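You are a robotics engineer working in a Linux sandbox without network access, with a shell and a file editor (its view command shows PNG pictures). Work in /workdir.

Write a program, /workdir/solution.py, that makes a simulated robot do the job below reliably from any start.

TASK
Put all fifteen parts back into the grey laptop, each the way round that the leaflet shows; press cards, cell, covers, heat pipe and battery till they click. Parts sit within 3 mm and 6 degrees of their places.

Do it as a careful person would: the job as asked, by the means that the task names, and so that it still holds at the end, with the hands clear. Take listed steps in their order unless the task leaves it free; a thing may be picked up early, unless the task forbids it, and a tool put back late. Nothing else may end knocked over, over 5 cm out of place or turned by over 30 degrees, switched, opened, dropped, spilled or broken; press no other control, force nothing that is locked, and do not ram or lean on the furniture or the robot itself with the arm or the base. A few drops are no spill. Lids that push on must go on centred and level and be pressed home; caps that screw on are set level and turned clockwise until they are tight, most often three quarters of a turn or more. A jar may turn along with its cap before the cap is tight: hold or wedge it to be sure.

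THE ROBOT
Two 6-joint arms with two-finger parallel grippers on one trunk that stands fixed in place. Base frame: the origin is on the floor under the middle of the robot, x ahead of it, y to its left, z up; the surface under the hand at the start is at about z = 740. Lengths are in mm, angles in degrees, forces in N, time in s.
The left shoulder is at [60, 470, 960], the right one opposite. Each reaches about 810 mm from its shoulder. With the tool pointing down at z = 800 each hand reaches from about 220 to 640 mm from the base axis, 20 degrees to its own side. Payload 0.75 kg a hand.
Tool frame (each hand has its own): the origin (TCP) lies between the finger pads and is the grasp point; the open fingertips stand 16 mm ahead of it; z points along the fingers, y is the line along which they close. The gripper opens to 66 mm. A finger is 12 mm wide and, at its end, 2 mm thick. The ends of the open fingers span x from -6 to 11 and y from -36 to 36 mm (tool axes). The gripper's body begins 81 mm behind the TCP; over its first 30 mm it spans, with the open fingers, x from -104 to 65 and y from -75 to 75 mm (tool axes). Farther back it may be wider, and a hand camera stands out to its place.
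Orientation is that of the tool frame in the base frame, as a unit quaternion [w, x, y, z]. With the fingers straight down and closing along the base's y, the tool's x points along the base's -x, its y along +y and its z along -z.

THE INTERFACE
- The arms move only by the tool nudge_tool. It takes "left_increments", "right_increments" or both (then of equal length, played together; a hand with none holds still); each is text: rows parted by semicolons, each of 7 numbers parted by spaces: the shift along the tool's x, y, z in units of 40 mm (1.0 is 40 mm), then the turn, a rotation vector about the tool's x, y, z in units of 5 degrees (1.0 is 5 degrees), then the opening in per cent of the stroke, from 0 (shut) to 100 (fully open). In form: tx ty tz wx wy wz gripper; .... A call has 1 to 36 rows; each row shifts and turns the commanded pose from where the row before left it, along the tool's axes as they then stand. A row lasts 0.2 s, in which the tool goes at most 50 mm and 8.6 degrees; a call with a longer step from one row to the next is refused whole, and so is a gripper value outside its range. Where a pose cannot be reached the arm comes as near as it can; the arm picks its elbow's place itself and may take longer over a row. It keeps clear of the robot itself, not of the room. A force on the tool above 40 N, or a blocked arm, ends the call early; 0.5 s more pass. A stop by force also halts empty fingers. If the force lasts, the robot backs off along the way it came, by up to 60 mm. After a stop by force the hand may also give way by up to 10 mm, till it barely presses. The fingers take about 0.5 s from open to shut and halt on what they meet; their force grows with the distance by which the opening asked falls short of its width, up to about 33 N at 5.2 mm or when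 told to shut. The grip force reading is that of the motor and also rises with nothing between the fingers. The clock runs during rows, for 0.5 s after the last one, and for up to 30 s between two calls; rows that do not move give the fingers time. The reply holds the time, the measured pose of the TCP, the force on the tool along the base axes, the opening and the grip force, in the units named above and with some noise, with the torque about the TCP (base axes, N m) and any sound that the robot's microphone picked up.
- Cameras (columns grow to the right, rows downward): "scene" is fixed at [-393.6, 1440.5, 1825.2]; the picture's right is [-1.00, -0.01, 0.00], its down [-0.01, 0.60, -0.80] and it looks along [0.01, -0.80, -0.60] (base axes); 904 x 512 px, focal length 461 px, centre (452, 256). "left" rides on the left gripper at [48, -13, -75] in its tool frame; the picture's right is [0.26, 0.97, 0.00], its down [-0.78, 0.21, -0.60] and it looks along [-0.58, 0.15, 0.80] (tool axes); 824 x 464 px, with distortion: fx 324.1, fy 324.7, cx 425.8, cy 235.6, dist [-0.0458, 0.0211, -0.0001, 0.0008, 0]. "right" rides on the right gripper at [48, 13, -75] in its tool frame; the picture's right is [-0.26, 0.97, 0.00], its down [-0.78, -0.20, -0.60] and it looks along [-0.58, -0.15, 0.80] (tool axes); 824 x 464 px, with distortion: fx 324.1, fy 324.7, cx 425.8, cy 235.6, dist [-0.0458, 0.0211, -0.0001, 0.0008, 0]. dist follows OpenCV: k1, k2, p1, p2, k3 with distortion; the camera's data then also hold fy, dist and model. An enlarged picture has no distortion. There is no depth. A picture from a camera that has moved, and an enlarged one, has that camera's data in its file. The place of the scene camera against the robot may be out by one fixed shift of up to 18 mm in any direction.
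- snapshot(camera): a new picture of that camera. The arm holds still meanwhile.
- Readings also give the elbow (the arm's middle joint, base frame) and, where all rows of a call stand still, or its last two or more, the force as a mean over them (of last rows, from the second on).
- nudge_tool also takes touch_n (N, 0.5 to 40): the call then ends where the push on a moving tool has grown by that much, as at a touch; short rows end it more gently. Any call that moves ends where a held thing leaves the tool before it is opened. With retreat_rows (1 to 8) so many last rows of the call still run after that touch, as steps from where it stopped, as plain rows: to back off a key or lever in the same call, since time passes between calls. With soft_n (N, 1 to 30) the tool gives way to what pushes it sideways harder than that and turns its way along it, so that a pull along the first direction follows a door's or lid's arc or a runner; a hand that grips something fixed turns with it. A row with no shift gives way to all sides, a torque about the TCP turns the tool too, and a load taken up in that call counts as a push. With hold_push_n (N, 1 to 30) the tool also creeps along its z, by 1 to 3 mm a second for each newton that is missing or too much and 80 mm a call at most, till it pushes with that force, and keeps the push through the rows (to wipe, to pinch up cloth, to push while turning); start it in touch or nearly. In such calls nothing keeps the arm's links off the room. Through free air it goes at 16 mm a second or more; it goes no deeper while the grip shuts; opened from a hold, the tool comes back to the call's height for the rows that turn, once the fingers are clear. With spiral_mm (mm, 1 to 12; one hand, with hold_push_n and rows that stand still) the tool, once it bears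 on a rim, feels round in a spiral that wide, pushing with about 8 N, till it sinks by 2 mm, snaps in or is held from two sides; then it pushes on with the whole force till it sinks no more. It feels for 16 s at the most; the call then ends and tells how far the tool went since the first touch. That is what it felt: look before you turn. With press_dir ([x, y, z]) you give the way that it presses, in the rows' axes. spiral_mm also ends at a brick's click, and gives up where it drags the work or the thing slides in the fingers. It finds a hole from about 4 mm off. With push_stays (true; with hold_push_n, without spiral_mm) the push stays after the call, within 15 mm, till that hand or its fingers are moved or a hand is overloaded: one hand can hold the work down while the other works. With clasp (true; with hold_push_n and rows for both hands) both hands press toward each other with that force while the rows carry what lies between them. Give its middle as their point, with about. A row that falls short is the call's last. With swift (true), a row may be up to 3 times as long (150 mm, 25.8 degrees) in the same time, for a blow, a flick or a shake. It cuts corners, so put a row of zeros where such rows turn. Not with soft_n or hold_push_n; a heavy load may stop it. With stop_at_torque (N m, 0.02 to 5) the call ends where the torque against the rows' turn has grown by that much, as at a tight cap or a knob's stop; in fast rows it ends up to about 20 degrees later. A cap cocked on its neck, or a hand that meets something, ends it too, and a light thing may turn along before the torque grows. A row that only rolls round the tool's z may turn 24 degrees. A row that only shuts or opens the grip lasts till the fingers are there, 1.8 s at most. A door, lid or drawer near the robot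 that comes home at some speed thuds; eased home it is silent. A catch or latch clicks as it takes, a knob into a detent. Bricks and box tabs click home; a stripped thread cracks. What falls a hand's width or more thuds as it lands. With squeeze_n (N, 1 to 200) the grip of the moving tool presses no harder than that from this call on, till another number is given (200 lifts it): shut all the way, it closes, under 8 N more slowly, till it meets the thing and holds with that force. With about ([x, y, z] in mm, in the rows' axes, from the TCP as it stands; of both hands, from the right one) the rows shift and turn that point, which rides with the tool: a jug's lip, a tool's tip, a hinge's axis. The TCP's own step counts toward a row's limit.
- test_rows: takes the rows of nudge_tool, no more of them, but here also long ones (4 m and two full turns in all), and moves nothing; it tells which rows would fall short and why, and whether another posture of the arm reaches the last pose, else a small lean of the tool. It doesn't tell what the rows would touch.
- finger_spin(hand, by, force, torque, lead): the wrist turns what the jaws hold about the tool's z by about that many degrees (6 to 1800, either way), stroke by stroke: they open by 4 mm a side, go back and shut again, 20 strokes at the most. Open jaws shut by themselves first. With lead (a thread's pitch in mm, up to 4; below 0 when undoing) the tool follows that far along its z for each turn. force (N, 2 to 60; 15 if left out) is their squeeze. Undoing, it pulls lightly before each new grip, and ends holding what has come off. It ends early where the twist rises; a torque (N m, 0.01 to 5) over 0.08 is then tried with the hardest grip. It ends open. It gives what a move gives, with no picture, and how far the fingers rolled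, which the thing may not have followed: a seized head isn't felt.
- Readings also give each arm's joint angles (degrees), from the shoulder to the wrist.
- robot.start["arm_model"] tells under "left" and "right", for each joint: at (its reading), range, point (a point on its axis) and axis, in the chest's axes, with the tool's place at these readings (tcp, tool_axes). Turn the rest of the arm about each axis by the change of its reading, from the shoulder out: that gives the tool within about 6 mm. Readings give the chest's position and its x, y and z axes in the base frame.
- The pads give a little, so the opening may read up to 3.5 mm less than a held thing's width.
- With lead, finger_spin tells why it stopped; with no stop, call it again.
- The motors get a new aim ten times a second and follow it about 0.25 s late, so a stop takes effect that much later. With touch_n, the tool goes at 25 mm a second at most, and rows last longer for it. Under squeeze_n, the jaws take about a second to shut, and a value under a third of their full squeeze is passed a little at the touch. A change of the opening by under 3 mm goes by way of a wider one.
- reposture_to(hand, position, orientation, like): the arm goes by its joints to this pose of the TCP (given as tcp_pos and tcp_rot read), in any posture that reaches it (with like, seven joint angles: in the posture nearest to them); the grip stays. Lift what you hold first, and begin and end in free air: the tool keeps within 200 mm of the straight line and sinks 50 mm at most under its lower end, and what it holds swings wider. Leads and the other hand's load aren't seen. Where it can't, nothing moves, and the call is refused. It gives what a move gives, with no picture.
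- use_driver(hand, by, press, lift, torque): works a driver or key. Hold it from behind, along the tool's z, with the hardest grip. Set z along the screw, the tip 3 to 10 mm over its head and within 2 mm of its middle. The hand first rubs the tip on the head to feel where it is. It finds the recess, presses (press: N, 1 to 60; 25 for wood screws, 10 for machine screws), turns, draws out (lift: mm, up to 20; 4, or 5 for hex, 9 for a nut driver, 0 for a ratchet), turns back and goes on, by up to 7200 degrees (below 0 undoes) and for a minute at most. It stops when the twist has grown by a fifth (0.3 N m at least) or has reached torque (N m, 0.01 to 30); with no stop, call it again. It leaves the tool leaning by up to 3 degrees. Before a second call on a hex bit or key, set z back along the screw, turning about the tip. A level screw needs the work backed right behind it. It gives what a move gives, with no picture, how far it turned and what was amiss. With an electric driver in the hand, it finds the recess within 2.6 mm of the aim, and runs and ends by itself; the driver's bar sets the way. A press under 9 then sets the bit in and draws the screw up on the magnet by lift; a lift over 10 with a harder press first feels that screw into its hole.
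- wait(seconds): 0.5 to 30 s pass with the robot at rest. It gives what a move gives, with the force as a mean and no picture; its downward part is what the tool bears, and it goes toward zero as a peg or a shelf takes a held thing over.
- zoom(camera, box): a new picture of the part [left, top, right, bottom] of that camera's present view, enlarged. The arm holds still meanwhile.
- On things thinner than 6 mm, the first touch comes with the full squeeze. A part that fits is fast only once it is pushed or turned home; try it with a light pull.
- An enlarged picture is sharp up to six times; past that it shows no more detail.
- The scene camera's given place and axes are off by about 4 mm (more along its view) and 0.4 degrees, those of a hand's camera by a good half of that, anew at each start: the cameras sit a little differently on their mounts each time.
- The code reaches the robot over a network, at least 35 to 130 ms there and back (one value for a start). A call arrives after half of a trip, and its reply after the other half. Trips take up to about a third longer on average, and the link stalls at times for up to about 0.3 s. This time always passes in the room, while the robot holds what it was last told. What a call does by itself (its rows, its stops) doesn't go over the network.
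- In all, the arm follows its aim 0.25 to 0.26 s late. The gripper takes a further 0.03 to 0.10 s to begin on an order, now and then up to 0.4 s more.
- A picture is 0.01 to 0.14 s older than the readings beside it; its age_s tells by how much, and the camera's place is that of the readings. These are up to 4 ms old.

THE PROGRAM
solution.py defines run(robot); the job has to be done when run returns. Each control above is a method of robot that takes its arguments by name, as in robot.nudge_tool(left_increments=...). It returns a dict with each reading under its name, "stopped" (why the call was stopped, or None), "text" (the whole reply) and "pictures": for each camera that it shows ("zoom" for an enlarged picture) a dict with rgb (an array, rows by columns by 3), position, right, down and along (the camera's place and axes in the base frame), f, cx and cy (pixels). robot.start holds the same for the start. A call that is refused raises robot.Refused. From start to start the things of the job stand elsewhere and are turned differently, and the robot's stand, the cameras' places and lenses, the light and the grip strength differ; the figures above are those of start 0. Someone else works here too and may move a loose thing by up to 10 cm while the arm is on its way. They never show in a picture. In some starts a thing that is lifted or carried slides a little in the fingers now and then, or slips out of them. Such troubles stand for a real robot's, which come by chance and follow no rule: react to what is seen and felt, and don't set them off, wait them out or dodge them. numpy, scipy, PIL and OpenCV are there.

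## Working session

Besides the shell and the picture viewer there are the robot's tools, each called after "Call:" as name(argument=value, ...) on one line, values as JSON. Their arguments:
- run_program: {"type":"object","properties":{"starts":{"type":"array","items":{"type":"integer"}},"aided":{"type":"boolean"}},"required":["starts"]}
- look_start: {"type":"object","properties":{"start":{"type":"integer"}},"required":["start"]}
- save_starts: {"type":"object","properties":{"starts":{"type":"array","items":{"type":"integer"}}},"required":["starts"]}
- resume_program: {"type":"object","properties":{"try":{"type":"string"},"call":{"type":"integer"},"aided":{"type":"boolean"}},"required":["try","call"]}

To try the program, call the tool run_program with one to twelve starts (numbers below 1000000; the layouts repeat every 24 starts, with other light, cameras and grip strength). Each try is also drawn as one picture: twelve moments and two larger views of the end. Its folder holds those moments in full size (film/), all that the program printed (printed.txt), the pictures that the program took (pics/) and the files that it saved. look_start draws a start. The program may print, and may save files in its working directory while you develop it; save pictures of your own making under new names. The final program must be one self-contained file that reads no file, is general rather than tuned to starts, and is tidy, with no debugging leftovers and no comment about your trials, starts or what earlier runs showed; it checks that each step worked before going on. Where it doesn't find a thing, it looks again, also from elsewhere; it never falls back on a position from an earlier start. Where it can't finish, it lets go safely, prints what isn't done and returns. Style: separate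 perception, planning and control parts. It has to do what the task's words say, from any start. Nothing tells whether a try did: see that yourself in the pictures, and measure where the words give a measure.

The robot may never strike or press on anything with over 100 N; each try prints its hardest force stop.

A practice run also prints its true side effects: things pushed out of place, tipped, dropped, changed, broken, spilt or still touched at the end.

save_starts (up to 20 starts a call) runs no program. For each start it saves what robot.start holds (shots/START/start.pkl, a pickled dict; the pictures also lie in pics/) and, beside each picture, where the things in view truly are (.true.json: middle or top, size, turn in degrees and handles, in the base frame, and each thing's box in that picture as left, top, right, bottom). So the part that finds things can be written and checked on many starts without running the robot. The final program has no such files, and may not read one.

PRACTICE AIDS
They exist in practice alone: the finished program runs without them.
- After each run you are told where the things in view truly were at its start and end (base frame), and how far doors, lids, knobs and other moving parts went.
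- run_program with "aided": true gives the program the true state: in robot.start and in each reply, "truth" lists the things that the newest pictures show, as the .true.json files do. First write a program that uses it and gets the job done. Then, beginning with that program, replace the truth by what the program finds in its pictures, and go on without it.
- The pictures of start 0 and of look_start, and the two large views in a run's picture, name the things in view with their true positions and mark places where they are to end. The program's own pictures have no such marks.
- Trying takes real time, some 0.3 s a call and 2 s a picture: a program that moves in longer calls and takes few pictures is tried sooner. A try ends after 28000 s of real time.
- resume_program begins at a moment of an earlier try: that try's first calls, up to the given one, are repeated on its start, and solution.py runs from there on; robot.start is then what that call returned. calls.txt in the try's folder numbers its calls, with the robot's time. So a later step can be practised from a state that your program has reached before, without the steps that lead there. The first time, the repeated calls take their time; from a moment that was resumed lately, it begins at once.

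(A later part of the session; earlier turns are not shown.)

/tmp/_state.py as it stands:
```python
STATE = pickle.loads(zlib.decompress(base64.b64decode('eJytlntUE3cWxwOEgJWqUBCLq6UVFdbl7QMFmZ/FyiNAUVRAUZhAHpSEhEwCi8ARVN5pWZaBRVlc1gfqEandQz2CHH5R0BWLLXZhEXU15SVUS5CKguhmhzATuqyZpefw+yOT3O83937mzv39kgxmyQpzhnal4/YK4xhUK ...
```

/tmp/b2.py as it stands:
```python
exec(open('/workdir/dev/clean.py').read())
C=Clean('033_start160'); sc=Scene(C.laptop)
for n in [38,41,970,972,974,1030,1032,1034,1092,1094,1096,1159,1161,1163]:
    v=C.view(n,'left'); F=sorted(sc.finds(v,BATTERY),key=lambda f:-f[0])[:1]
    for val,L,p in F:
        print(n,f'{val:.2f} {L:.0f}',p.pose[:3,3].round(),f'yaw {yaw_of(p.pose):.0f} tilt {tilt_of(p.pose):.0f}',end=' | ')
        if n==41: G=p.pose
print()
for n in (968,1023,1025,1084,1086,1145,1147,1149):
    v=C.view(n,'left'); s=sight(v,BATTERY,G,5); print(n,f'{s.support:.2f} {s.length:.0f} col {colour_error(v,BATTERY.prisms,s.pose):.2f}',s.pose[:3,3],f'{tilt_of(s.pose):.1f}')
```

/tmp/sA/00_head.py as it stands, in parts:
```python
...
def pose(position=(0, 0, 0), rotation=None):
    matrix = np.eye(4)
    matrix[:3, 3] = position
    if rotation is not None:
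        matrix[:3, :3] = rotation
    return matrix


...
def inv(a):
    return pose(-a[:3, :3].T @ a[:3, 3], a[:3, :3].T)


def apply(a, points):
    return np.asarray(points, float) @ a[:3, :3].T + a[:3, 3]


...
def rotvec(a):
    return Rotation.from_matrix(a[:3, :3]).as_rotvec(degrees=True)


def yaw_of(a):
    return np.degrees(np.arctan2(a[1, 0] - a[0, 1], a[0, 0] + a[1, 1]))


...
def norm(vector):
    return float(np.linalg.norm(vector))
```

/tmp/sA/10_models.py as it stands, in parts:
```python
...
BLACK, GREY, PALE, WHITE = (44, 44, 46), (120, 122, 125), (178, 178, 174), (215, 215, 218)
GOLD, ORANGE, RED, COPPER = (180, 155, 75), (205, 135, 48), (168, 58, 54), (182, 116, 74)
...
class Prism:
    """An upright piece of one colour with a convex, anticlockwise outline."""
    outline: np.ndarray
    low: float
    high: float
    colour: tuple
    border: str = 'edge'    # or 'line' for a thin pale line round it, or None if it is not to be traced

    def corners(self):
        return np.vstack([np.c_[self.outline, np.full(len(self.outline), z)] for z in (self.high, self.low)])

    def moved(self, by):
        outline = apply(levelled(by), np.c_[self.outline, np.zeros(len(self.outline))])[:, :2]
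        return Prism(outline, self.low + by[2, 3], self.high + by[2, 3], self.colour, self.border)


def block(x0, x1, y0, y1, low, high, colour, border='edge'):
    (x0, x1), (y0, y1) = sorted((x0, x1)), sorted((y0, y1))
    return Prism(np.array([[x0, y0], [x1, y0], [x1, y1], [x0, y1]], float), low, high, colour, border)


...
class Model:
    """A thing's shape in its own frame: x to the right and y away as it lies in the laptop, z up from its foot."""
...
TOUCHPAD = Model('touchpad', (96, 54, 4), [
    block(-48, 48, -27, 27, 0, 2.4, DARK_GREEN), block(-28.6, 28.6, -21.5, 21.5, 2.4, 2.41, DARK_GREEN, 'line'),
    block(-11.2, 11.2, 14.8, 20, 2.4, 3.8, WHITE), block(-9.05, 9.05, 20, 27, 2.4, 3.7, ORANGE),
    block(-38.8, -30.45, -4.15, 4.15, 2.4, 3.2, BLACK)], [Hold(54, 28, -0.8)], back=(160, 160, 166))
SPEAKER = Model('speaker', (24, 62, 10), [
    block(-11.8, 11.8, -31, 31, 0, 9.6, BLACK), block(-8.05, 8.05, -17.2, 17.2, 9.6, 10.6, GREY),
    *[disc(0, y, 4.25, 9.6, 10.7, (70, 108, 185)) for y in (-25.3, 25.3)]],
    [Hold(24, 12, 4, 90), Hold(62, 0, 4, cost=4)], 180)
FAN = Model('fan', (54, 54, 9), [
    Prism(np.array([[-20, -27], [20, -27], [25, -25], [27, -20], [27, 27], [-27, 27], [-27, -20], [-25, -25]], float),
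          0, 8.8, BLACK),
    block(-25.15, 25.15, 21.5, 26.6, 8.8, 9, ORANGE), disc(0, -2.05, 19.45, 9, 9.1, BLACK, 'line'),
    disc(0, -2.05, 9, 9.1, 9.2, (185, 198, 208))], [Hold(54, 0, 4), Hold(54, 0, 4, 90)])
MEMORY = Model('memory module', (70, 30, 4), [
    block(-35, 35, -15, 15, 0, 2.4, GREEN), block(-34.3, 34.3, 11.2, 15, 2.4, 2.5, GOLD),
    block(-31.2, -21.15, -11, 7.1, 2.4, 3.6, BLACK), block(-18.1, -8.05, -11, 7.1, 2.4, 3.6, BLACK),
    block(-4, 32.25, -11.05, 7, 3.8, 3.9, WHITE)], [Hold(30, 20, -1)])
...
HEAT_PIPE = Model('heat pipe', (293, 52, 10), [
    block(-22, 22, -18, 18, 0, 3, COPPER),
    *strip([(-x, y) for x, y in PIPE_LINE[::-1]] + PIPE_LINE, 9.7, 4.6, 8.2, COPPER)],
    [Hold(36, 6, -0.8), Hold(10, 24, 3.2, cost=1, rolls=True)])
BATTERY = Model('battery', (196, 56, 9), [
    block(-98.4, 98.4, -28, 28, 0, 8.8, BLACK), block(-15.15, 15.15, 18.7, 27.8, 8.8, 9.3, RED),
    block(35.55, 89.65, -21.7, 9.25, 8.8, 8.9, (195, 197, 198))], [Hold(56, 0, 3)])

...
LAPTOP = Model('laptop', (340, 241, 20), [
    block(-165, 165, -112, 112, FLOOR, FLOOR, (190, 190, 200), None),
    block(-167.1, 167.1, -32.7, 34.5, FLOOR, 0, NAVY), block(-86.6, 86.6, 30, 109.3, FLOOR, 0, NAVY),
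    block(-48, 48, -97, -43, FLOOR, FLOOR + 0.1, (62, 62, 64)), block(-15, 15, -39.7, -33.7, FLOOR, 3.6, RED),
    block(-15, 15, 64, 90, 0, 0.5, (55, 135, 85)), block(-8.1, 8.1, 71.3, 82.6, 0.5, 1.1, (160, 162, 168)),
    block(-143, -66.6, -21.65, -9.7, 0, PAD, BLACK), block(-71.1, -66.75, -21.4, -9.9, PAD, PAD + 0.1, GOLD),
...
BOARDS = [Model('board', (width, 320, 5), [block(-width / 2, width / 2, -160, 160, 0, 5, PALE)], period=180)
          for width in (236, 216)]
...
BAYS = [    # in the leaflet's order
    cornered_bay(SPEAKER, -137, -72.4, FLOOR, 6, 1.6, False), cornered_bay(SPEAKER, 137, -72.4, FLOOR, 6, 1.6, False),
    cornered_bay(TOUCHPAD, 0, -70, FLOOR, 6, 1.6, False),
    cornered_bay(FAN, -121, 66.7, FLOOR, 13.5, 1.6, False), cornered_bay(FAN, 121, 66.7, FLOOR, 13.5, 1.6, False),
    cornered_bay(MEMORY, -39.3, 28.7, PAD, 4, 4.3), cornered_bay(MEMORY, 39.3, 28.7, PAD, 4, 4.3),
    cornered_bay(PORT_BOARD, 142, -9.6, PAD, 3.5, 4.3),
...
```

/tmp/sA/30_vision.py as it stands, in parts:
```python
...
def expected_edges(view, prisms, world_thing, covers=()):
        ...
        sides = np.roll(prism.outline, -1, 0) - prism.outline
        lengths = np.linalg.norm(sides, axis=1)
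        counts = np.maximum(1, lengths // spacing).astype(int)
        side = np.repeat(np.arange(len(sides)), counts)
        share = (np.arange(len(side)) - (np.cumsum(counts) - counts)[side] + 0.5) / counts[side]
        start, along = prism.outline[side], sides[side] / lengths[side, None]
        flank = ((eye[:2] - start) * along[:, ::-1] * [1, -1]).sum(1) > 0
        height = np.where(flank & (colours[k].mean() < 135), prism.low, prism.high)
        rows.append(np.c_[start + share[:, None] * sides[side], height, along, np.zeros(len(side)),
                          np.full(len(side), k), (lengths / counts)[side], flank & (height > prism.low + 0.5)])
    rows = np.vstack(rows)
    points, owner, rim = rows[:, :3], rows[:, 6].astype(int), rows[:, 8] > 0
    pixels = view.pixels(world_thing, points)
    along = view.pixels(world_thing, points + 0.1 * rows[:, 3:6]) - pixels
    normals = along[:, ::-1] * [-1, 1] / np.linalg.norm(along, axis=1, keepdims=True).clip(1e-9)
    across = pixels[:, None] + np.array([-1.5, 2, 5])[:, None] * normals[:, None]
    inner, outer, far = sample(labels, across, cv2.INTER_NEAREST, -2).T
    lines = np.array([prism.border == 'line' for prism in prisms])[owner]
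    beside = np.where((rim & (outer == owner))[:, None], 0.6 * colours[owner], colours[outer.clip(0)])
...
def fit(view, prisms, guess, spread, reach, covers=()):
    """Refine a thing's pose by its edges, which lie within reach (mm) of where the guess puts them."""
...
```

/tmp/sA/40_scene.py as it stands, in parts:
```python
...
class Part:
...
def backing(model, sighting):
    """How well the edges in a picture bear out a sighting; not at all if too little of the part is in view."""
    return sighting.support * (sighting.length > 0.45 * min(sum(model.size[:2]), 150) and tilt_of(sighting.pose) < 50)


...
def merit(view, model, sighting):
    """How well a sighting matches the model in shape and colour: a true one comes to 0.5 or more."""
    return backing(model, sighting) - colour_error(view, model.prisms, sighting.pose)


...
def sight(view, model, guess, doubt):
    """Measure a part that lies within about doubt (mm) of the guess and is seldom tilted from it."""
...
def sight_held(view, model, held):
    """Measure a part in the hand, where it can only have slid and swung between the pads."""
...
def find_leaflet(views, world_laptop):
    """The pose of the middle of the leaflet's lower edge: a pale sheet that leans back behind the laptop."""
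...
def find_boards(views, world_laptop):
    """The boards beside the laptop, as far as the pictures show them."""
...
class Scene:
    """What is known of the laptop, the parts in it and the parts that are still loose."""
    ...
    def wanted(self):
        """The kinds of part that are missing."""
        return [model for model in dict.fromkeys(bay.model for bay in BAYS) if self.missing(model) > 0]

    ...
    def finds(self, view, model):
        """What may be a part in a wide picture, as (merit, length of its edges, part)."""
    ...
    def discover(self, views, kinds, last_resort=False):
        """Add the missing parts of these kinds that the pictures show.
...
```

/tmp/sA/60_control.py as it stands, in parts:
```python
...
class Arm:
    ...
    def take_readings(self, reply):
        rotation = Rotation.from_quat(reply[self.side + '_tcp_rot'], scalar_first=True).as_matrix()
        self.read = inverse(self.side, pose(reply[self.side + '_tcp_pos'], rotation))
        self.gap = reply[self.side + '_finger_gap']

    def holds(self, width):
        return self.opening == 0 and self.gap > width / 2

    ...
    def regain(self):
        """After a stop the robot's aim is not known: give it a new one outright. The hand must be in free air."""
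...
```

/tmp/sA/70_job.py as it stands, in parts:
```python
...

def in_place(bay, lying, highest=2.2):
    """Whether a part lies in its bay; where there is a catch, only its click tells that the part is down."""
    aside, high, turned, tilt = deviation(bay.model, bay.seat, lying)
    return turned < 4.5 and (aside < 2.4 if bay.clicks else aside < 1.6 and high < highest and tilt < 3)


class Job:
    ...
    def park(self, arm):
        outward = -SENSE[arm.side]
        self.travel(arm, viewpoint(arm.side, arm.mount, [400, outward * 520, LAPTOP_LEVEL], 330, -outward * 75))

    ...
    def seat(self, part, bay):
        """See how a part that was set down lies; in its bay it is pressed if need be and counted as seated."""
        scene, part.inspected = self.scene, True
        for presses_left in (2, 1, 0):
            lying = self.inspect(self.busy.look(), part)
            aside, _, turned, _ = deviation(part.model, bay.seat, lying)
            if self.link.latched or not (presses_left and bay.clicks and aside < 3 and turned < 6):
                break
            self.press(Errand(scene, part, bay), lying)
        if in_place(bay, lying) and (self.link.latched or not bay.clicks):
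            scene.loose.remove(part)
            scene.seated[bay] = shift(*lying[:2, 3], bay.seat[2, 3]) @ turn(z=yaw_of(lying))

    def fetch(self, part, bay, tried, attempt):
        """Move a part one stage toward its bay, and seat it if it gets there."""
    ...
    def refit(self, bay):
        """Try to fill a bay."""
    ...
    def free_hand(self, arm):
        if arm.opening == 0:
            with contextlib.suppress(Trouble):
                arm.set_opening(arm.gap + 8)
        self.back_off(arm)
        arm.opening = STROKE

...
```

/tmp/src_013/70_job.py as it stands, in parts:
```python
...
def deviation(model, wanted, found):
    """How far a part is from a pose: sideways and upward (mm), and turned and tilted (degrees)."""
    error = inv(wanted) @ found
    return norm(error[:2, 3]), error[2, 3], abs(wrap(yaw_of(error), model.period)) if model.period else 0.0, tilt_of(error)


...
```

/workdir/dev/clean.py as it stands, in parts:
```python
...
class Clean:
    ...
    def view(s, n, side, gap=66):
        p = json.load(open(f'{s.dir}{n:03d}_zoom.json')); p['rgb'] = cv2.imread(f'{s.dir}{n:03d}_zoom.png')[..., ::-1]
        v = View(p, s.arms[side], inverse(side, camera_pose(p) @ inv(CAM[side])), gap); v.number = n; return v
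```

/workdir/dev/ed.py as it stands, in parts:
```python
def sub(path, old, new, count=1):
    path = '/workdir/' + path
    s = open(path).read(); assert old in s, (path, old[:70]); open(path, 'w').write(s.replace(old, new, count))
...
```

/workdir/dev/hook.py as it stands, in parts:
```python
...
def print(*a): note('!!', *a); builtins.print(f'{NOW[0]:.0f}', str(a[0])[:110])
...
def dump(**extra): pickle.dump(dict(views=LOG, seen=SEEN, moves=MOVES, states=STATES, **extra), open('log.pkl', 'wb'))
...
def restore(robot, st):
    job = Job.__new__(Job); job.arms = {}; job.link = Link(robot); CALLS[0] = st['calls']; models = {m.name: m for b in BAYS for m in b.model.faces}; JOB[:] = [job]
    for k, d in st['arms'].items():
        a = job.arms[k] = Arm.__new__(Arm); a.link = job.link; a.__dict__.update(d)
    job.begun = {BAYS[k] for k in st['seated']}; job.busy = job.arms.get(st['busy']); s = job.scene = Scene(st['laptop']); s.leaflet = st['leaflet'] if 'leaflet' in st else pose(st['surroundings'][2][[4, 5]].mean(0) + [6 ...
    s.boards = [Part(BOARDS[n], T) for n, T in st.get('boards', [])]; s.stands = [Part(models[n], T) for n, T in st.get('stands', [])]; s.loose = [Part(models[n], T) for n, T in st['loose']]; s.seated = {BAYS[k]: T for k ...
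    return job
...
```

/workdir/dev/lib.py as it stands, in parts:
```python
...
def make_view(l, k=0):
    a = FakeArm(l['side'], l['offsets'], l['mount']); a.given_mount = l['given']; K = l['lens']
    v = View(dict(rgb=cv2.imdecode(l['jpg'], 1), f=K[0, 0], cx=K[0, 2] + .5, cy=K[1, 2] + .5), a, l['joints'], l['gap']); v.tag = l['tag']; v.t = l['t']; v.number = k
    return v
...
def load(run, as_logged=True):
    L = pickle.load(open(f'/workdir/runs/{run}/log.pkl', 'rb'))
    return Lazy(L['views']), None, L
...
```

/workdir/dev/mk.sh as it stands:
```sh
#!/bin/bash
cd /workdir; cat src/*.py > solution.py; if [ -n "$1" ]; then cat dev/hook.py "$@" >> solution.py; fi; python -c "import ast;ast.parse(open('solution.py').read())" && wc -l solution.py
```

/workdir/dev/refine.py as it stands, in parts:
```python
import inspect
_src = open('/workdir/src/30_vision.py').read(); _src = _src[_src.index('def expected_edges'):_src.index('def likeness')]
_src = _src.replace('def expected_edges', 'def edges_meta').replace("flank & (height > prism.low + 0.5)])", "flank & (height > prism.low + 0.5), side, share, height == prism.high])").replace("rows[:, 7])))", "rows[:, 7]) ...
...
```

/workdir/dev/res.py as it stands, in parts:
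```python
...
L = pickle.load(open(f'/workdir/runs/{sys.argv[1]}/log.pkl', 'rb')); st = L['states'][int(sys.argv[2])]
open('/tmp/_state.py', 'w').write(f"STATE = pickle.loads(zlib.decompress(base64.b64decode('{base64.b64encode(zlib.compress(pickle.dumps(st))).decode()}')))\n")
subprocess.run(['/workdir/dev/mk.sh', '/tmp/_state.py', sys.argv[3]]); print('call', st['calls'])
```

```bash
cd /workdir; export OMP_NUM_THREADS=1; python - <<'E'
exec(open('/workdir/dev/ed.py').read())
sub('src/10_models.py',"""or None if it is not to be traced
""","""or None if it is not to be traced
    weight: float = 1.0     # how much its edges count in a picture
""")
sub('src/10_models.py',"return Prism(outline, self.low + by[2, 3], self.high + by[2, 3], self.colour, self.border)","return replace(self, outline=outline, low=self.low + by[2, 3], high=self.high + by[2, 3])")
sub('src/10_models.py',"def block(x0, x1, y0, y1, low, high, colour, border='edge'):","def block(x0, x1, y0, y1, low, high, colour, border='edge', weight=1.0):")
sub('src/10_models.py',"[x0, y1]], float), low, high, colour, border)","[x0, y1]], float), low, high, colour, border, weight)")
sub('src/10_models.py',"""BATTERY = Model('battery', (196, 56, 9), [
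    block(-98.4, 98.4, -28, 28, 0, 8.8, BLACK), block(-15.15, 15.15, 18.7, 27.8, 8.8, 9.3, RED),
    block(35.55, 89.65, -21.7, 9.25, 8.8, 8.9, (195, 197, 198))]""","""BATTERY = Model('battery', (196, 56, 9), [    # in shade its outline fades, so its plug and label count for more
    block(-98.4, 98.4, -28, 28, 0, 8.8, BLACK), block(-15.15, 15.15, 18.7, 27.8, 8.8, 9.3, RED, weight=2.5),
    block(35.55, 89.65, -21.7, 9.25, 8.8, 8.9, (195, 197, 198), weight=2.5)]""")
sub('src/30_vision.py',"""np.zeros(len(side)),
                          np.full(len(side), k), (lengths / counts)[side], flank & (height > prism.low + 0.5)])""","""np.zeros(len(side)),
                          np.full(len(side), k), prism.weight * (lengths / counts)[side],
                          flank & (height > prism.low + 0.5)])""")
E
cat > /tmp/reg.py <<'E'
exec(open('/workdir/dev/lib.py').read())
out={}
for d in sorted(glob.glob('/workdir/runs/02[45678]_*/log.pkl')+glob.glob('/workdir/runs/031_*/log.pkl')):
    run=d.split('/')[-2]; V,_,L=load(run)
    for k,(n,name,P,G,sup) in enumerate(L['seen']):
        if name!='battery': continue
        v=V[n]; by=L['views'][n]['by']
        s=sight_held(v,BATTERY,inv(v.tool)@G) if 'hold' in by else sight(v,BATTERY,G,5 if by.startswith('approach') else 2.5)
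        out[run,n,k]=(by,s.pose,backing(BATTERY,s),merit(v,BATTERY,s))
    sc=Scene(L['states'][0]['laptop'])
    for n in (5,6,7,12,13,14):
        l=dict(L['views'][n]); a=L['states'][0]['arms'][l['side']]; l['offsets'],l['mount']=a['offsets'],a['mount']
        out[run,n,'find']=[(val,ln,p.pose) for val,ln,p in sc.finds(make_view(l),BATTERY)], [T for nm,T in L['states'][0]['loose'] if nm=='battery']
pickle.dump(out,open(sys.argv[1],'wb'))
E
time (SRC=/workdir/src_033 python /tmp/reg.py /tmp/r0.pkl & python /tmp/reg.py /tmp/r1.pkl; wait)
cat > /tmp/cmp.py <<'E'
exec(open('/workdir/dev/lib.py').read())
A,B=(pickle.load(open(f'/tmp/r{k}.pkl','rb')) for k in (0,1)); D=[]
for k in A:
    if k[2]=='find': continue
    (by,P,a,ma),(_,Q,b,mb)=A[k],B[k]; e=inv(P)@Q
    if max(a,b)>0.5:
        D.append([*e[:3,3],*rotvec(e),a,b])
        if norm(e[:3,3])>1.2 or norm(rotvec(e))>2 or b<min(a-0.1,0.7) or (a>0.55)!=(b>0.55): print(k,by,e[:3,3],rotvec(e),f'{a:.2f} {b:.2f} merit {ma:.2f} {mb:.2f}')
D=np.array(D); print(len(D)); print(np.percentile(D[D[:,7]>0.55],[2,16,50,84,98],axis=0))
for X in (A,B):
    T={};F=[]
    for k in X:
        if k[2]!='find' or not X[k][1]: continue
        for val,ln,P in X[k][0]:
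            e=inv(X[k][1][0])@P
            if norm(e[:2,3])<12 and abs(yaw_of(e))<10: T[k[0]]=max(T.get(k[0],0),val)
            else: F.append(val)
    print('true',len(T),np.sort(list(T.values()))[:8],'false',np.sort(F)[-8:])
E
python /tmp/cmp.py | cut -c1-170 | tail -70
```

```text
('025_start142', 154, 185) approach/fetch [-0.17 -0.    0.23] [-0.73  0.01  0.07] 0.63 0.45 merit -0.00 -0.18
('026_start48', 183, 254) approach/fetch [-0.01  0.01 -0.04] [0.17 0.06 0.  ] 0.62 0.49 merit 0.07 -0.06
('026_start48', 190, 263) approach/fetch [-0.66 -0.03  0.09] [ 0.15 -0.32 -0.09] 0.57 0.46 merit 0.00 -0.11
('026_start52', 271, 385) approach/fetch [ 0.06  0.01 -0.08] [0.2  0.07 0.01] 0.60 0.49 merit -0.02 -0.13
('026_start52', 276, 390) approach/fetch [ 4.81  2.14 -8.69] [ 0.36 -1.27 -0.31] 0.61 0.48 merit -0.01 -0.13
('026_start52', 280, 394) approach/fetch [1.38 0.03 0.16] [ 0.72  0.57 -0.04] 0.68 0.51 merit 0.14 -0.00
('026_start53', 208, 281) approach/fetch [-0.05  0.    0.19] [-0.54  0.11  0.11] 0.61 0.49 merit -0.01 -0.14
('026_start53', 213, 286) approach/fetch [-0.09 -0.    0.16] [-0.39  0.09  0.09] 0.61 0.49 merit 0.00 -0.12
('026_start53', 218, 290) approach/fetch [ 0.43 -0.35 -1.22] [-1.42 -0.38  0.03] 0.94 0.94 merit 0.88 0.88
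('026_start53', 218, 291) approach/fetch [-0.12 -0.05  0.31] [-0.57  0.05  0.03] 0.59 0.48 merit -0.04 -0.15
('026_start53', 223, 296) approach/fetch [ 0.24  0.04 -0.19] [ 0.68  0.01 -0.01] 0.59 0.48 merit -0.01 -0.13
('026_start53', 224, 297) measure/grip [ 0.91 -0.74 -1.83] [-3.36  0.53 -0.34] 0.99 0.94 merit 0.95 0.91
('026_start55', 212, 274) approach/fetch [-0.18 -0.02  0.29] [-0.62  0.05  0.1 ] 0.64 0.49 merit 0.09 -0.05
('026_start62', 204, 271) approach/fetch [-8.76 -0.1   0.07] [-0.62  0.16 -0.  ] 0.65 0.47 merit 0.10 -0.08
('026_start62', 209, 276) approach/fetch [ 0.12 -0.09 -1.51] [ 0.46 -0.93  0.13] 0.61 0.51 merit 0.06 -0.04
('026_start65', 193, 193) approach/fetch [-0.    0.   -0.05] [ 0.1   0.01 -0.01] 0.64 0.49 merit 0.12 -0.03
('026_start68', 199, 171) approach/fetch [0.03 0.   0.01] [-0.    0.01 -0.  ] 0.64 0.47 merit 0.16 -0.01
('026_start68', 204, 176) approach/fetch [-4.24 -0.47  1.93] [-0.95 -2.29 -0.55] 0.61 0.49 merit 0.07 -0.06
('026_start68', 206, 181) approach/fetch [-4.04 10.29 -4.04] [ 0.12 -0.42 -0.84] 0.57 0.52 merit 0.09 -0.03
('026_start71', 177, 247) approach/fetch [-0.51  0.11 -0.38] [ 3.74 -0.13  0.05] 0.65 0.49 merit -0.00 -0.16
('026_start71', 182, 252) approach/fetch [ 1.38 -0.02 -0.06] [ 0.23  0.74 -0.03] 0.69 0.52 merit 0.21 0.07
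('027_start48', 231, 281) approach/fetch [-0.32  0.01 -0.03] [ 0.13 -0.17 -0.02] 0.62 0.48 merit 0.07 -0.07
('027_start48', 236, 286) approach/fetch [11.01 -3.29 -7.08] [-13.24   0.41  -0.23] 0.57 0.38 merit 0.01 -0.16
('027_start49', 185, 248) approach/fetch [-0.28  0.01 -0.05] [ 0.27 -0.13 -0.04] 0.62 0.50 merit 0.16 0.04
('027_start52', 210, 257) approach/fetch [ 5.23  2.46 -9.22] [ 0.07 -0.9  -0.3 ] 0.61 0.48 merit -0.01 -0.15
('027_start53', 270, 308) approach/fetch [-0.11  0.01  0.11] [-0.39  0.03  0.06] 0.63 0.51 merit 0.02 -0.11
('027_start53', 283, 319) approach/fetch [-0.22  0.02  0.2 ] [ 0.56 -0.02 -0.01] 0.63 0.49 merit 0.11 -0.03
('027_start55', 210, 262) approach/fetch [-0.12  0.    0.21] [-0.54  0.05  0.09] 0.65 0.52 merit 0.11 -0.03
('027_start55', 215, 267) approach/fetch [0.66 0.01 0.15] [ 0.32  0.34 -0.05] 0.66 0.49 merit 0.01 -0.15
('027_start61', 245, 305) approach/fetch [ 0.22  0.01 -0.07] [ 0.18  0.14 -0.  ] 0.61 0.48 merit 0.11 -0.03
('027_start61', 254, 320) approach/fetch [10.2  -0.7  15.91] [14.    0.49  0.07] 0.50 0.57 merit -0.08 0.05
('027_start63', 226, 269) approach/fetch [-0.24  0.22 -0.63] [ 4.11 -0.05  0.09] 0.63 0.47 merit 0.03 -0.13
('027_start66', 216, 268) approach/fetch [-0.07 -0.01  0.27] [-0.49  0.13  0.12] 0.64 0.49 merit 0.01 -0.14
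('027_start71', 176, 236) approach/fetch [-0.4  -0.44  1.43] [-4.84  0.28 -0.01] 0.58 0.50 merit -0.06 -0.15
('028_start48', 190, 252) approach/fetch [-0.13  0.01 -0.04] [ 0.09 -0.04 -0.01] 0.62 0.48 merit 0.07 -0.07
('028_start48', 198, 256) approach/fetch [ 0.6  -0.59 -0.62] [-9.03 -0.05  0.  ] 0.58 0.31 merit 0.11 -0.16
('028_start48', 198, 257) approach/fetch [-0.01  0.   -0.01] [ 0.01 -0.01 -0.  ] 0.69 0.47 merit 0.06 -0.16
('028_start48', 199, 259) approach/fetch [-0.  0.  0.] [-0. -0.  0.] 0.58 0.36 merit 0.10 -0.12
('028_start48', 199, 260) approach/fetch [ 0. -0. -0.] [ 0.  0. -0.] 0.67 0.45 merit 0.04 -0.18
('028_start48', 204, 266) approach/fetch [-1.1  -0.06 -0.25] [ 0.03 -0.47 -0.01] 0.64 0.48 merit 0.17 0.00
('028_start50', 213, 273) approach/fetch [ 2.7  -0.62 -4.29] [ 0.58 -0.02 -0.03] 0.61 0.44 merit 0.05 -0.11
('028_start52', 203, 279) approach/fetch [-2.3  -0.52  2.5 ] [-8.25  0.05  0.01] 0.63 0.50 merit 0.00 -0.13
('028_start54', 210, 273) approach/fetch [ 0.04 -0.   -0.06] [ 0.1   0.05 -0.01] 0.63 0.49 merit 0.13 -0.01
('028_start56', 155, 215) approach/fetch [ 0.13  0.   -0.02] [ 0.21  0.13 -0.02] 0.62 0.47 merit 0.14 -0.01
('028_start56', 163, 219) approach/drag [0. 0. 0.] [-0.  0.  0.] 0.61 0.39 merit 0.15 -0.07
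('028_start56', 163, 220) approach/drag [-0. -0.  0.] [-0. -0.  0.] 0.62 0.40 merit 0.01 -0.21
('028_start56', 164, 222) approach/fetch [13.6   0.03 -0.12] [ 0.32 -0.02 -0.  ] 0.58 0.33 merit 0.08 -0.15
('028_start56', 164, 223) approach/fetch [-0.   -0.   -0.01] [-0.04 -0.01  0.  ] 0.64 0.42 merit 0.07 -0.14
('028_start56', 165, 225) approach/fetch [-0.  0.  0.] [0.01 0.   0.  ] 0.60 0.38 merit 0.14 -0.08
('028_start56', 165, 226) approach/fetch [ 0.01 -0.01 -0.02] [-0.09  0.   -0.  ] 0.61 0.39 merit 0.03 -0.19
('028_start56', 170, 232) approach/drag [-0.01  0.01  0.03] [ 0.03 -0.02  0.  ] 0.62 0.51 merit 0.11 0.00
('028_start56', 171, 234) approach/fetch [ 0.05  0.   -0.06] [ 0.19  0.04 -0.01] 0.63 0.49 merit 0.15 0.01
('028_start58', 245, 298) approach/fetch [-6.35 -2.54  7.98] [-0.99 -0.14  0.14] 0.58 0.45 merit 0.02 -0.12
('028_start59', 189, 237) approach/fetch [ 0.06  0.01 -0.07] [ 0.22  0.05 -0.02] 0.61 0.47 merit 0.11 -0.03
('028_start59', 193, 241) check_hold/_ [-0.12  0.23 -0.69] [1.84 1.16 0.09] 0.87 0.86 merit 0.75 0.74
('028_start61', 219, 307) approach/fetch [ 0.27 -0.   -0.08] [ 0.16  0.18 -0.  ] 0.62 0.48 merit 0.10 -0.04
('028_start61', 233, 332) approach/fetch [ 0.03 -0.01 -0.  ] [ 0.21  0.02 -0.03] 0.62 0.48 merit 0.06 -0.08
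('028_start63', 201, 265) approach/fetch [-0.04  0.83 -2.07] [ 4.32 -0.83 -0.27] 0.64 0.47 merit 0.02 -0.15
('028_start64', 175, 233) approach/fetch [ 0.11  2.25 -8.42] [ 0.59 -0.64 -0.23] 0.61 0.46 merit -0.02 -0.16
('028_start67', 207, 273) approach/fetch [-0.13  0.    0.15] [-0.38  0.02  0.06] 0.62 0.50 merit 0.02 -0.10
('028_start69', 251, 289) approach/fetch [ 0.18  0.01 -0.07] [ 0.19  0.12 -0.  ] 0.64 0.50 merit 0.03 -0.11
('028_start69', 256, 294) approach/fetch [ 0.04 -0.02 -0.08] [ 0.04  0.08 -0.03] 0.59 0.45 merit 0.03 -0.10
639
[[-0.12 -0.14 -0.36 -0.22 -0.25 -0.07  0.82  0.87]
 [-0.02 -0.02 -0.09 -0.01 -0.12 -0.02  0.88  0.91]
 [ 0.01  0.01  0.01  0.05 -0.    0.    0.94  0.96]
 [ 0.03  0.06  0.19  0.13  0.05  0.05  0.98  0.98]
 [ 0.07  0.15  0.45  0.42  0.24  0.09  0.99  1.  ]]
true 67 [0.43 0.45 0.45 0.46 0.54 0.62 0.62 0.62] false [0.46 0.46 0.47 0.52 0.55 0.57 0.58 0.6 ]
true 67 [0.53 0.63 0.66 0.67 0.67 0.67 0.68 0.68] false [0.34 0.34 0.34 0.35 0.38 0.38 0.39 0.4 ]
real	3m51.478s
user	7m18.215s
sys	0m10.769s
```

```bash
cd /workdir; export OMP_NUM_THREADS=1; sed -i 's/if max(a,b)>0.5:/if max(ma,mb)>0.35 or ("approach" not in by and max(a,b)>0.5):/' /tmp/cmp.py; python /tmp/cmp.py | cut -c1-170 | tail -30; python /tmp/b2.py
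```

```text
('024_start96', 141, 202) check_hold/_ [ 0.24 -0.24 -0.67] [-0.83 -2.22  0.72] 0.82 0.88 merit 0.72 0.78
('025_start108', 161, 238) grip/_ [19.81 -6.13 -0.25] [ 3.78 -3.93  1.27] 0.52 0.37 merit 0.23 0.22
('025_start142', 153, 182) approach/drag [-0.13 -0.22  0.04] [-2.86  0.48 -0.08] 0.82 0.84 merit 0.73 0.75
('026_start53', 218, 290) approach/fetch [ 0.43 -0.35 -1.22] [-1.42 -0.38  0.03] 0.94 0.94 merit 0.88 0.88
('026_start53', 224, 297) measure/grip [ 0.91 -0.74 -1.83] [-3.36  0.53 -0.34] 0.99 0.94 merit 0.95 0.91
('028_start59', 193, 241) check_hold/_ [-0.12  0.23 -0.69] [1.84 1.16 0.09] 0.87 0.86 merit 0.75 0.74
555
[[-0.12 -0.13 -0.36 -0.22 -0.25 -0.07  0.82  0.87]
 [-0.02 -0.02 -0.09 -0.01 -0.12 -0.02  0.88  0.91]
 [ 0.01  0.01  0.01  0.05 -0.    0.    0.94  0.96]
 [ 0.03  0.06  0.19  0.13  0.05  0.05  0.98  0.98]
 [ 0.07  0.15  0.44  0.38  0.24  0.09  0.99  1.  ]]
true 67 [0.43 0.45 0.45 0.46 0.54 0.62 0.62 0.62] false [0.46 0.46 0.47 0.52 0.55 0.57 0.58 0.6 ]
true 67 [0.53 0.63 0.66 0.67 0.67 0.67 0.68 0.68] false [0.34 0.34 0.34 0.35 0.38 0.38 0.39 0.4 ]
38 0.55 837 [276. 344. 746.] yaw -89 tilt 0 | 41 0.62 1128 [277. 345. 749.] yaw -89 tilt 0 | 970 0.70 1097 [276. 342. 745.] yaw -88 tilt 0 | 972 0.68 874 [275. 342. 745.] yaw -88 tilt 0 | 974 0.73 920 [275. 343. 749.] yaw -88 tilt 13 | 1030 0.70 1078 [276. 342. 746.] yaw -88 tilt 0 | 1032 0.68 868 [275. 342. 745.] yaw -88 tilt 0 | 1034 0.73 917 [275. 344. 748.] yaw -88 tilt 0 | 1092 0.70 1095 [276. 342. 746.] yaw -88 tilt 0 | 1094 0.68 883 [275. 342. 745.] yaw -88 tilt 0 | 1096 0.74 922 [275. 343. 749.] yaw -88 tilt 12 | 1159 0.73 1095 [259. 341. 745.] yaw -88 tilt 0 | 1161 0.68 915 [259. 341. 745.] yaw -88 tilt 0 | 1163 0.71 924 [260. 341. 746.] yaw -88 tilt 0 | 
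968 0.71 880 col 0.04 [275.48 341.53 744.76] 0.8
1023 0.82 768 col 0.07 [275.32 341.45 744.41] 0.9
1025 0.75 611 col 0.03 [275.77 341.16 744.8 ] 0.5
1084 0.83 682 col 0.06 [275.56 341.71 744.33] 0.9
1086 0.76 616 col 0.03 [275.93 341.39 744.95] 0.4
1145 0.84 701 col 0.04 [275.33 341.41 743.97] 0.4
1147 0.91 697 col 0.08 [275.45 341.49 744.47] 1.1
1149 0.93 709 col 0.06 [275.54 341.47 744.41] 1.0
```

```bash
cd /workdir; export OMP_NUM_THREADS=1; python - <<'E'
exec(open('/workdir/dev/ed.py').read())
sub('src/70_job.py','''def in_place(bay, lying, highest=2.2):
    """Whether a part lies in its bay; where there is a catch, only its click tells that the part is down."""
    aside, high, turned, tilt = deviation(bay.model, bay.seat, lying)
    return turned < 4.5 and (aside < 2.4 if bay.clicks else aside < 1.6 and high < highest and tilt < 3)
''','''def between_guides(bay, lying):
    """Whether no corner of a part rides on the guides of its bay; the ends of a long part are judged less finely."""
    turned = math.radians(deviation(bay.model, bay.seat, lying)[2])
    overhang = np.abs((lying - bay.seat)[:2, 3]) + turned * bay.model.prisms[0].outline.max(0)[::-1]
    return overhang.max() < 1.5 + bay.model.radius / 100


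def in_place(bay, lying, highest=2.2):
    """Whether a part lies in its bay; where there is a catch, only its click tells that the part is down."""
    aside, high, turned, tilt = deviation(bay.model, bay.seat, lying)
    if bay.clicks:
        return turned < 4.5 and aside < 2.4 and between_guides(bay, lying)
    return turned < 4.5 and aside < 1.6 and high < highest and tilt < 3
''')
sub('src/70_job.py','''            aside, _, turned, _ = deviation(part.model, bay.seat, lying)
            if self.link.latched or not (presses_left and bay.clicks and aside < 3 and turned < 6):
''','''            if self.link.latched or not (presses_left and bay.clicks and between_guides(bay, lying)):
''')
E
cat > /tmp/st.py <<'E'
exec(open('/workdir/dev/clean.py').read())
import base64,zlib
C=Clean('033_start160'); sc=Scene(C.laptop)
V=[C.view(n,'right' if k<8 else 'left') for k,n in enumerate(C.numbers[:15])]; marks=V[:5]+V[8:12]; sweeps=V[5:8]+V[12:]
sc.leaflet=find_leaflet(V,sc.laptop); sc.boards=list(find_boards(sweeps,sc.level)); sc.discover(marks,[HEAT_PIPE]); sc.discover(sweeps,sc.wanted())
print([m.name for m in sc.wanted()], [(p.model.name,p.pose[:2,3].round()) for p in sc.loose])
stands=[(p.model.name,p.pose) for p in sc.loose if p.model.holds[0].height<=0]
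mem=max([p for p in sc.loose if p.model is MEMORY],key=lambda p:-apply(inv(sc.laptop),p.pose[:3,3])[0])
loose=[(p.model.name,p.pose) for p in sc.loose if p is not mem and p.model not in (SPEAKER,FAN,TOUCHPAD)]
for side in ('left','right'):
    v=C.view(265,side); s=fit(v,LAPTOP.prisms,sc.level,(3,3,2,.5,.5,.8),9); print(side,v.joints,s.support,s.pose[:3,3])
st=dict(calls=232,arms={k:dict(side=k,offsets=a.offsets,mount=a.mount,opening=66.,sag=np.array([0.05,-0.9,0.5,0,0,0]),way=np.zeros(6),halted=True) for k,a in C.arms.items()},busy=None,laptop=sc.laptop,leaflet=sc.leaflet,stands=stands,boards=[(BOARDS.index(p.model),p.pose) for p in sc.boards],loose=loose,seated={k:BAYS[k].seat for k in range(5)})
open('/tmp/_state.py','w').write(f"STATE = pickle.loads(zlib.decompress(base64.b64decode('{base64.b64encode(zlib.compress(pickle.dumps(st))).decode()}')))\n")
E
python /tmp/st.py
```

```text
['speaker'] [('heat pipe', array([246.,  39.])), ('shield', array([ 260., -392.])), ('memory module', array([ 352., -244.])), ('fan', array([ 608., -229.])), ('fan', array([696., 234.])), ('memory module', array([ 350., -349.])), ('heat spreader', array([447., 294.])), ('touchpad', array([356., 400.])), ('battery', array([277., 345.])), ('port board', array([ 509., -299.])), ('drive card', array([439., 408.])), ('wireless card', array([509., 271.])), ('speaker', array([ 207., -216.])), ('clock cell', array([510., 336.]))]
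left [ 53.74  65.32  34.36 -25.81  89.67 -66.53] 0.3624333922215218 [444.29  27.87 753.27]
right [ 52.77  60.06  44.86   1.26  47.78 144.95] 0.624807751477028 [444.13  25.75 751.61]
```

```bash
cd /workdir; cat > /tmp/probe.py <<'E'
def _run(robot):
    job = restore(robot, STATE); job.busy = job.arms['right']
    for arm in job.arms.values():
        arm.take_readings(robot.start); arm.regain()
    job.link.latched = True
    part = Part(MEMORY, job.scene.level @ BAYS[5].seat); job.scene.loose.append(part)
    job.seat(part, BAYS[5]); print(f'accepted: {BAYS[5] in job.scene.seated}')
    tried = []
    for attempt in range(1, 4):
        if BAYS[5] not in job.scene.seated: job.fetch(part, BAYS[5], tried, attempt)
    for k in (6, 11):
        job.refit(BAYS[k])
    print(str([BAYS.index(b) for b in job.scene.seated])); job.free_hand(job.busy); job.park(job.busy)
E
dev/mk.sh /tmp/_state.py /tmp/probe.py
```

```text
2344 solution.py
```

Call:
resume_program(try="033_start160", call=232, aided=true)

```text
start 160: the program ran to its end; ended at 556 s after 119 calls; force stops 0; side effects: none; picture: runs/034_start160/film.png
truly, at the start (base frame, mm): laptop touchpad middle [358.0, 402.0, 754.0], turned -88.0 degrees; laptop speaker middle [282.0, 515.0, 745.0], turned -57.0 degrees; laptop speaker middle [213.0, -217.0, 748.0], turned 158.0 degrees; cooling fan middle [696.0, 237.0, 744.0], turned 52.0 degrees; cooling fan middle [610.0, -224.0, 744.0], turned 169.0 degrees; green memory module middle [355.0, -242.0, 754.0], turned -88.0 degrees; green memory module middle [355.0, -346.0, 754.0], turned -92.0 degrees; black drive card middle [438.0, 408.0, 754.0], turned -86.0 degrees; white wireless card middle [510.0, 273.0, 754.0],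 turned -88.0 degrees; clock cell middle [507.0, 338.0, 754.0], turned -88.0 degrees; red port board middle [512.0, -295.0, 756.0], turned -87.0 degrees; copper heat pipe middle [255.0, 41.0, 754.0], turned -84.0 degrees; blue heat spreader middle [442.0, 295.0, 754.0], turned -90.0 degrees; perforated shield middle [264.0, -390.0, 749.0], turned -82.0 degrees; slim battery middle [275.0, 344.0, 749.0], turned -88.0 degrees; wide parts board middle [395.0, 348.0, 746.0], turned -88.0 degrees
truly, at the end (base frame, mm): laptop touchpad middle [374.0, 30.0, 751.0], turned -90.0 degrees; laptop speaker middle [372.0, 166.0, 754.0], turned 90.0 degrees; laptop speaker middle [373.0, -106.0, 754.0], turned 90.0 degrees; cooling fan middle [510.0, 150.0, 753.0], turned -90.0 degrees; cooling fan middle [511.0, -90.0, 753.0], turned -90.0 degrees; black drive card middle [438.0, 408.0, 754.0], turned -86.0 degrees; white wireless card middle [510.0, 273.0, 754.0], turned -88.0 degrees; clock cell middle [507.0, 338.0, 754.0], turned -88.0 degrees; red port board middle [512.0, -295.0, 756.0], turned -87.0 degrees; copper heat pipe middle [254.0, 41.0, 754.0], turned -83.0 degrees; blue heat spreader middle [442.0, 295.0, 754.0], turned -90.0 degrees; perforated shield middle [473.0, 30.0, 755.0], turned -90.0 degrees; slim battery middle [275.0, 344.0, 749.0], turned -88.0 degrees; wide parts board middle [395.0, 348.0, 746.0], turned -88.0 degrees; narrow parts board middle [387.0, -294.0, 746.0], turned -90.0 degrees; folded blue t-shirt middle [425.0, 843.0, 769.0], turned -89.0 degrees
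407 accepted: False
551 [0, 1, 2, 3, 4, 5, 6, 11]
```

```bash
cd /workdir; grep -E "PICK|heard|LIES|landed|==|!!" runs/034_start160/notes.txt | cut -c1-150; dev/mk.sh; python dev/lint.py | grep -v "unused local"; awk 'length>120' solution.py; rm -rf src_035; cp -r src src_035; cp solution.py dev/solution_035.py
```

```text
 407.0 #235   LIES memory module [ 1.05 -1.71  1.19] [-0.47 -1.29 -3.27] latched
 407.0 #235 !! accepted: False
 407.0 #235 PICK memory module [472.  65. 754.] left cost 0.8 pitch 14 spin 0 width 30 at [12.  0.  0.]
 425.2 #245     heard pop stopped None nudge_tool
 431.0 #253   landed [-0.48  0.08  1.28] [-0.2   0.37 -0.01] 
 434.4 #256   LIES memory module [ 0.22 -0.21  1.62] [-0.27 -0.31 -0.  ] 
 444.9 #264     heard snap stopped None nudge_tool
 449.2 #268   LIES memory module [-0.01  0.01 -1.06] [-0.3  -0.24  0.05] latched
 449.2 #268 == bay 6 memory module state 0
 449.2 #268 PICK memory module [ 350. -349.  752.] right cost 0.2 pitch 21 spin 0 width 30 at [-3.  0.  1.]
 481.2 #293   landed [-0.6   0.47  1.69] [-2.88 -0.55  0.23] 
 484.7 #296   LIES memory module [ 0.33 -0.53  1.38] [-0.47 -0.03  0.1 ] 
 490.7 #300     heard snap stopped None nudge_tool
 495.0 #304   LIES memory module [-0.22  0.2  -1.2 ] [-0.23  0.05 -0.01] latched
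 495.0 #304 == done 6
 495.0 #304 == bay 11 shield state 1
 495.0 #304 PICK shield [ 260. -392.  750.] right cost 1.1 pitch 35 spin 0 width 40 at [-4.  0.  6.]
 536.1 #339   landed [-0.66 -0.05  1.98] [ 0.84  1.41 -0.11] 
 539.6 #342   LIES shield [ 0.5  -0.83  1.89] [ 0.48  0.31 -0.06] 
 546.4 #346     heard snap stopped None nudge_tool
 550.8 #350   LIES shield [-0.46  0.71 -0.66] [-0.97 -0.24  0.06] latched
 550.8 #350 == done 11
 550.8 #350 !! [0, 1, 2, 3, 4, 5, 6, 11]
2183 solution.py
unused {'run', 'BLUE'}
unknown attrs set()
long lines []
```

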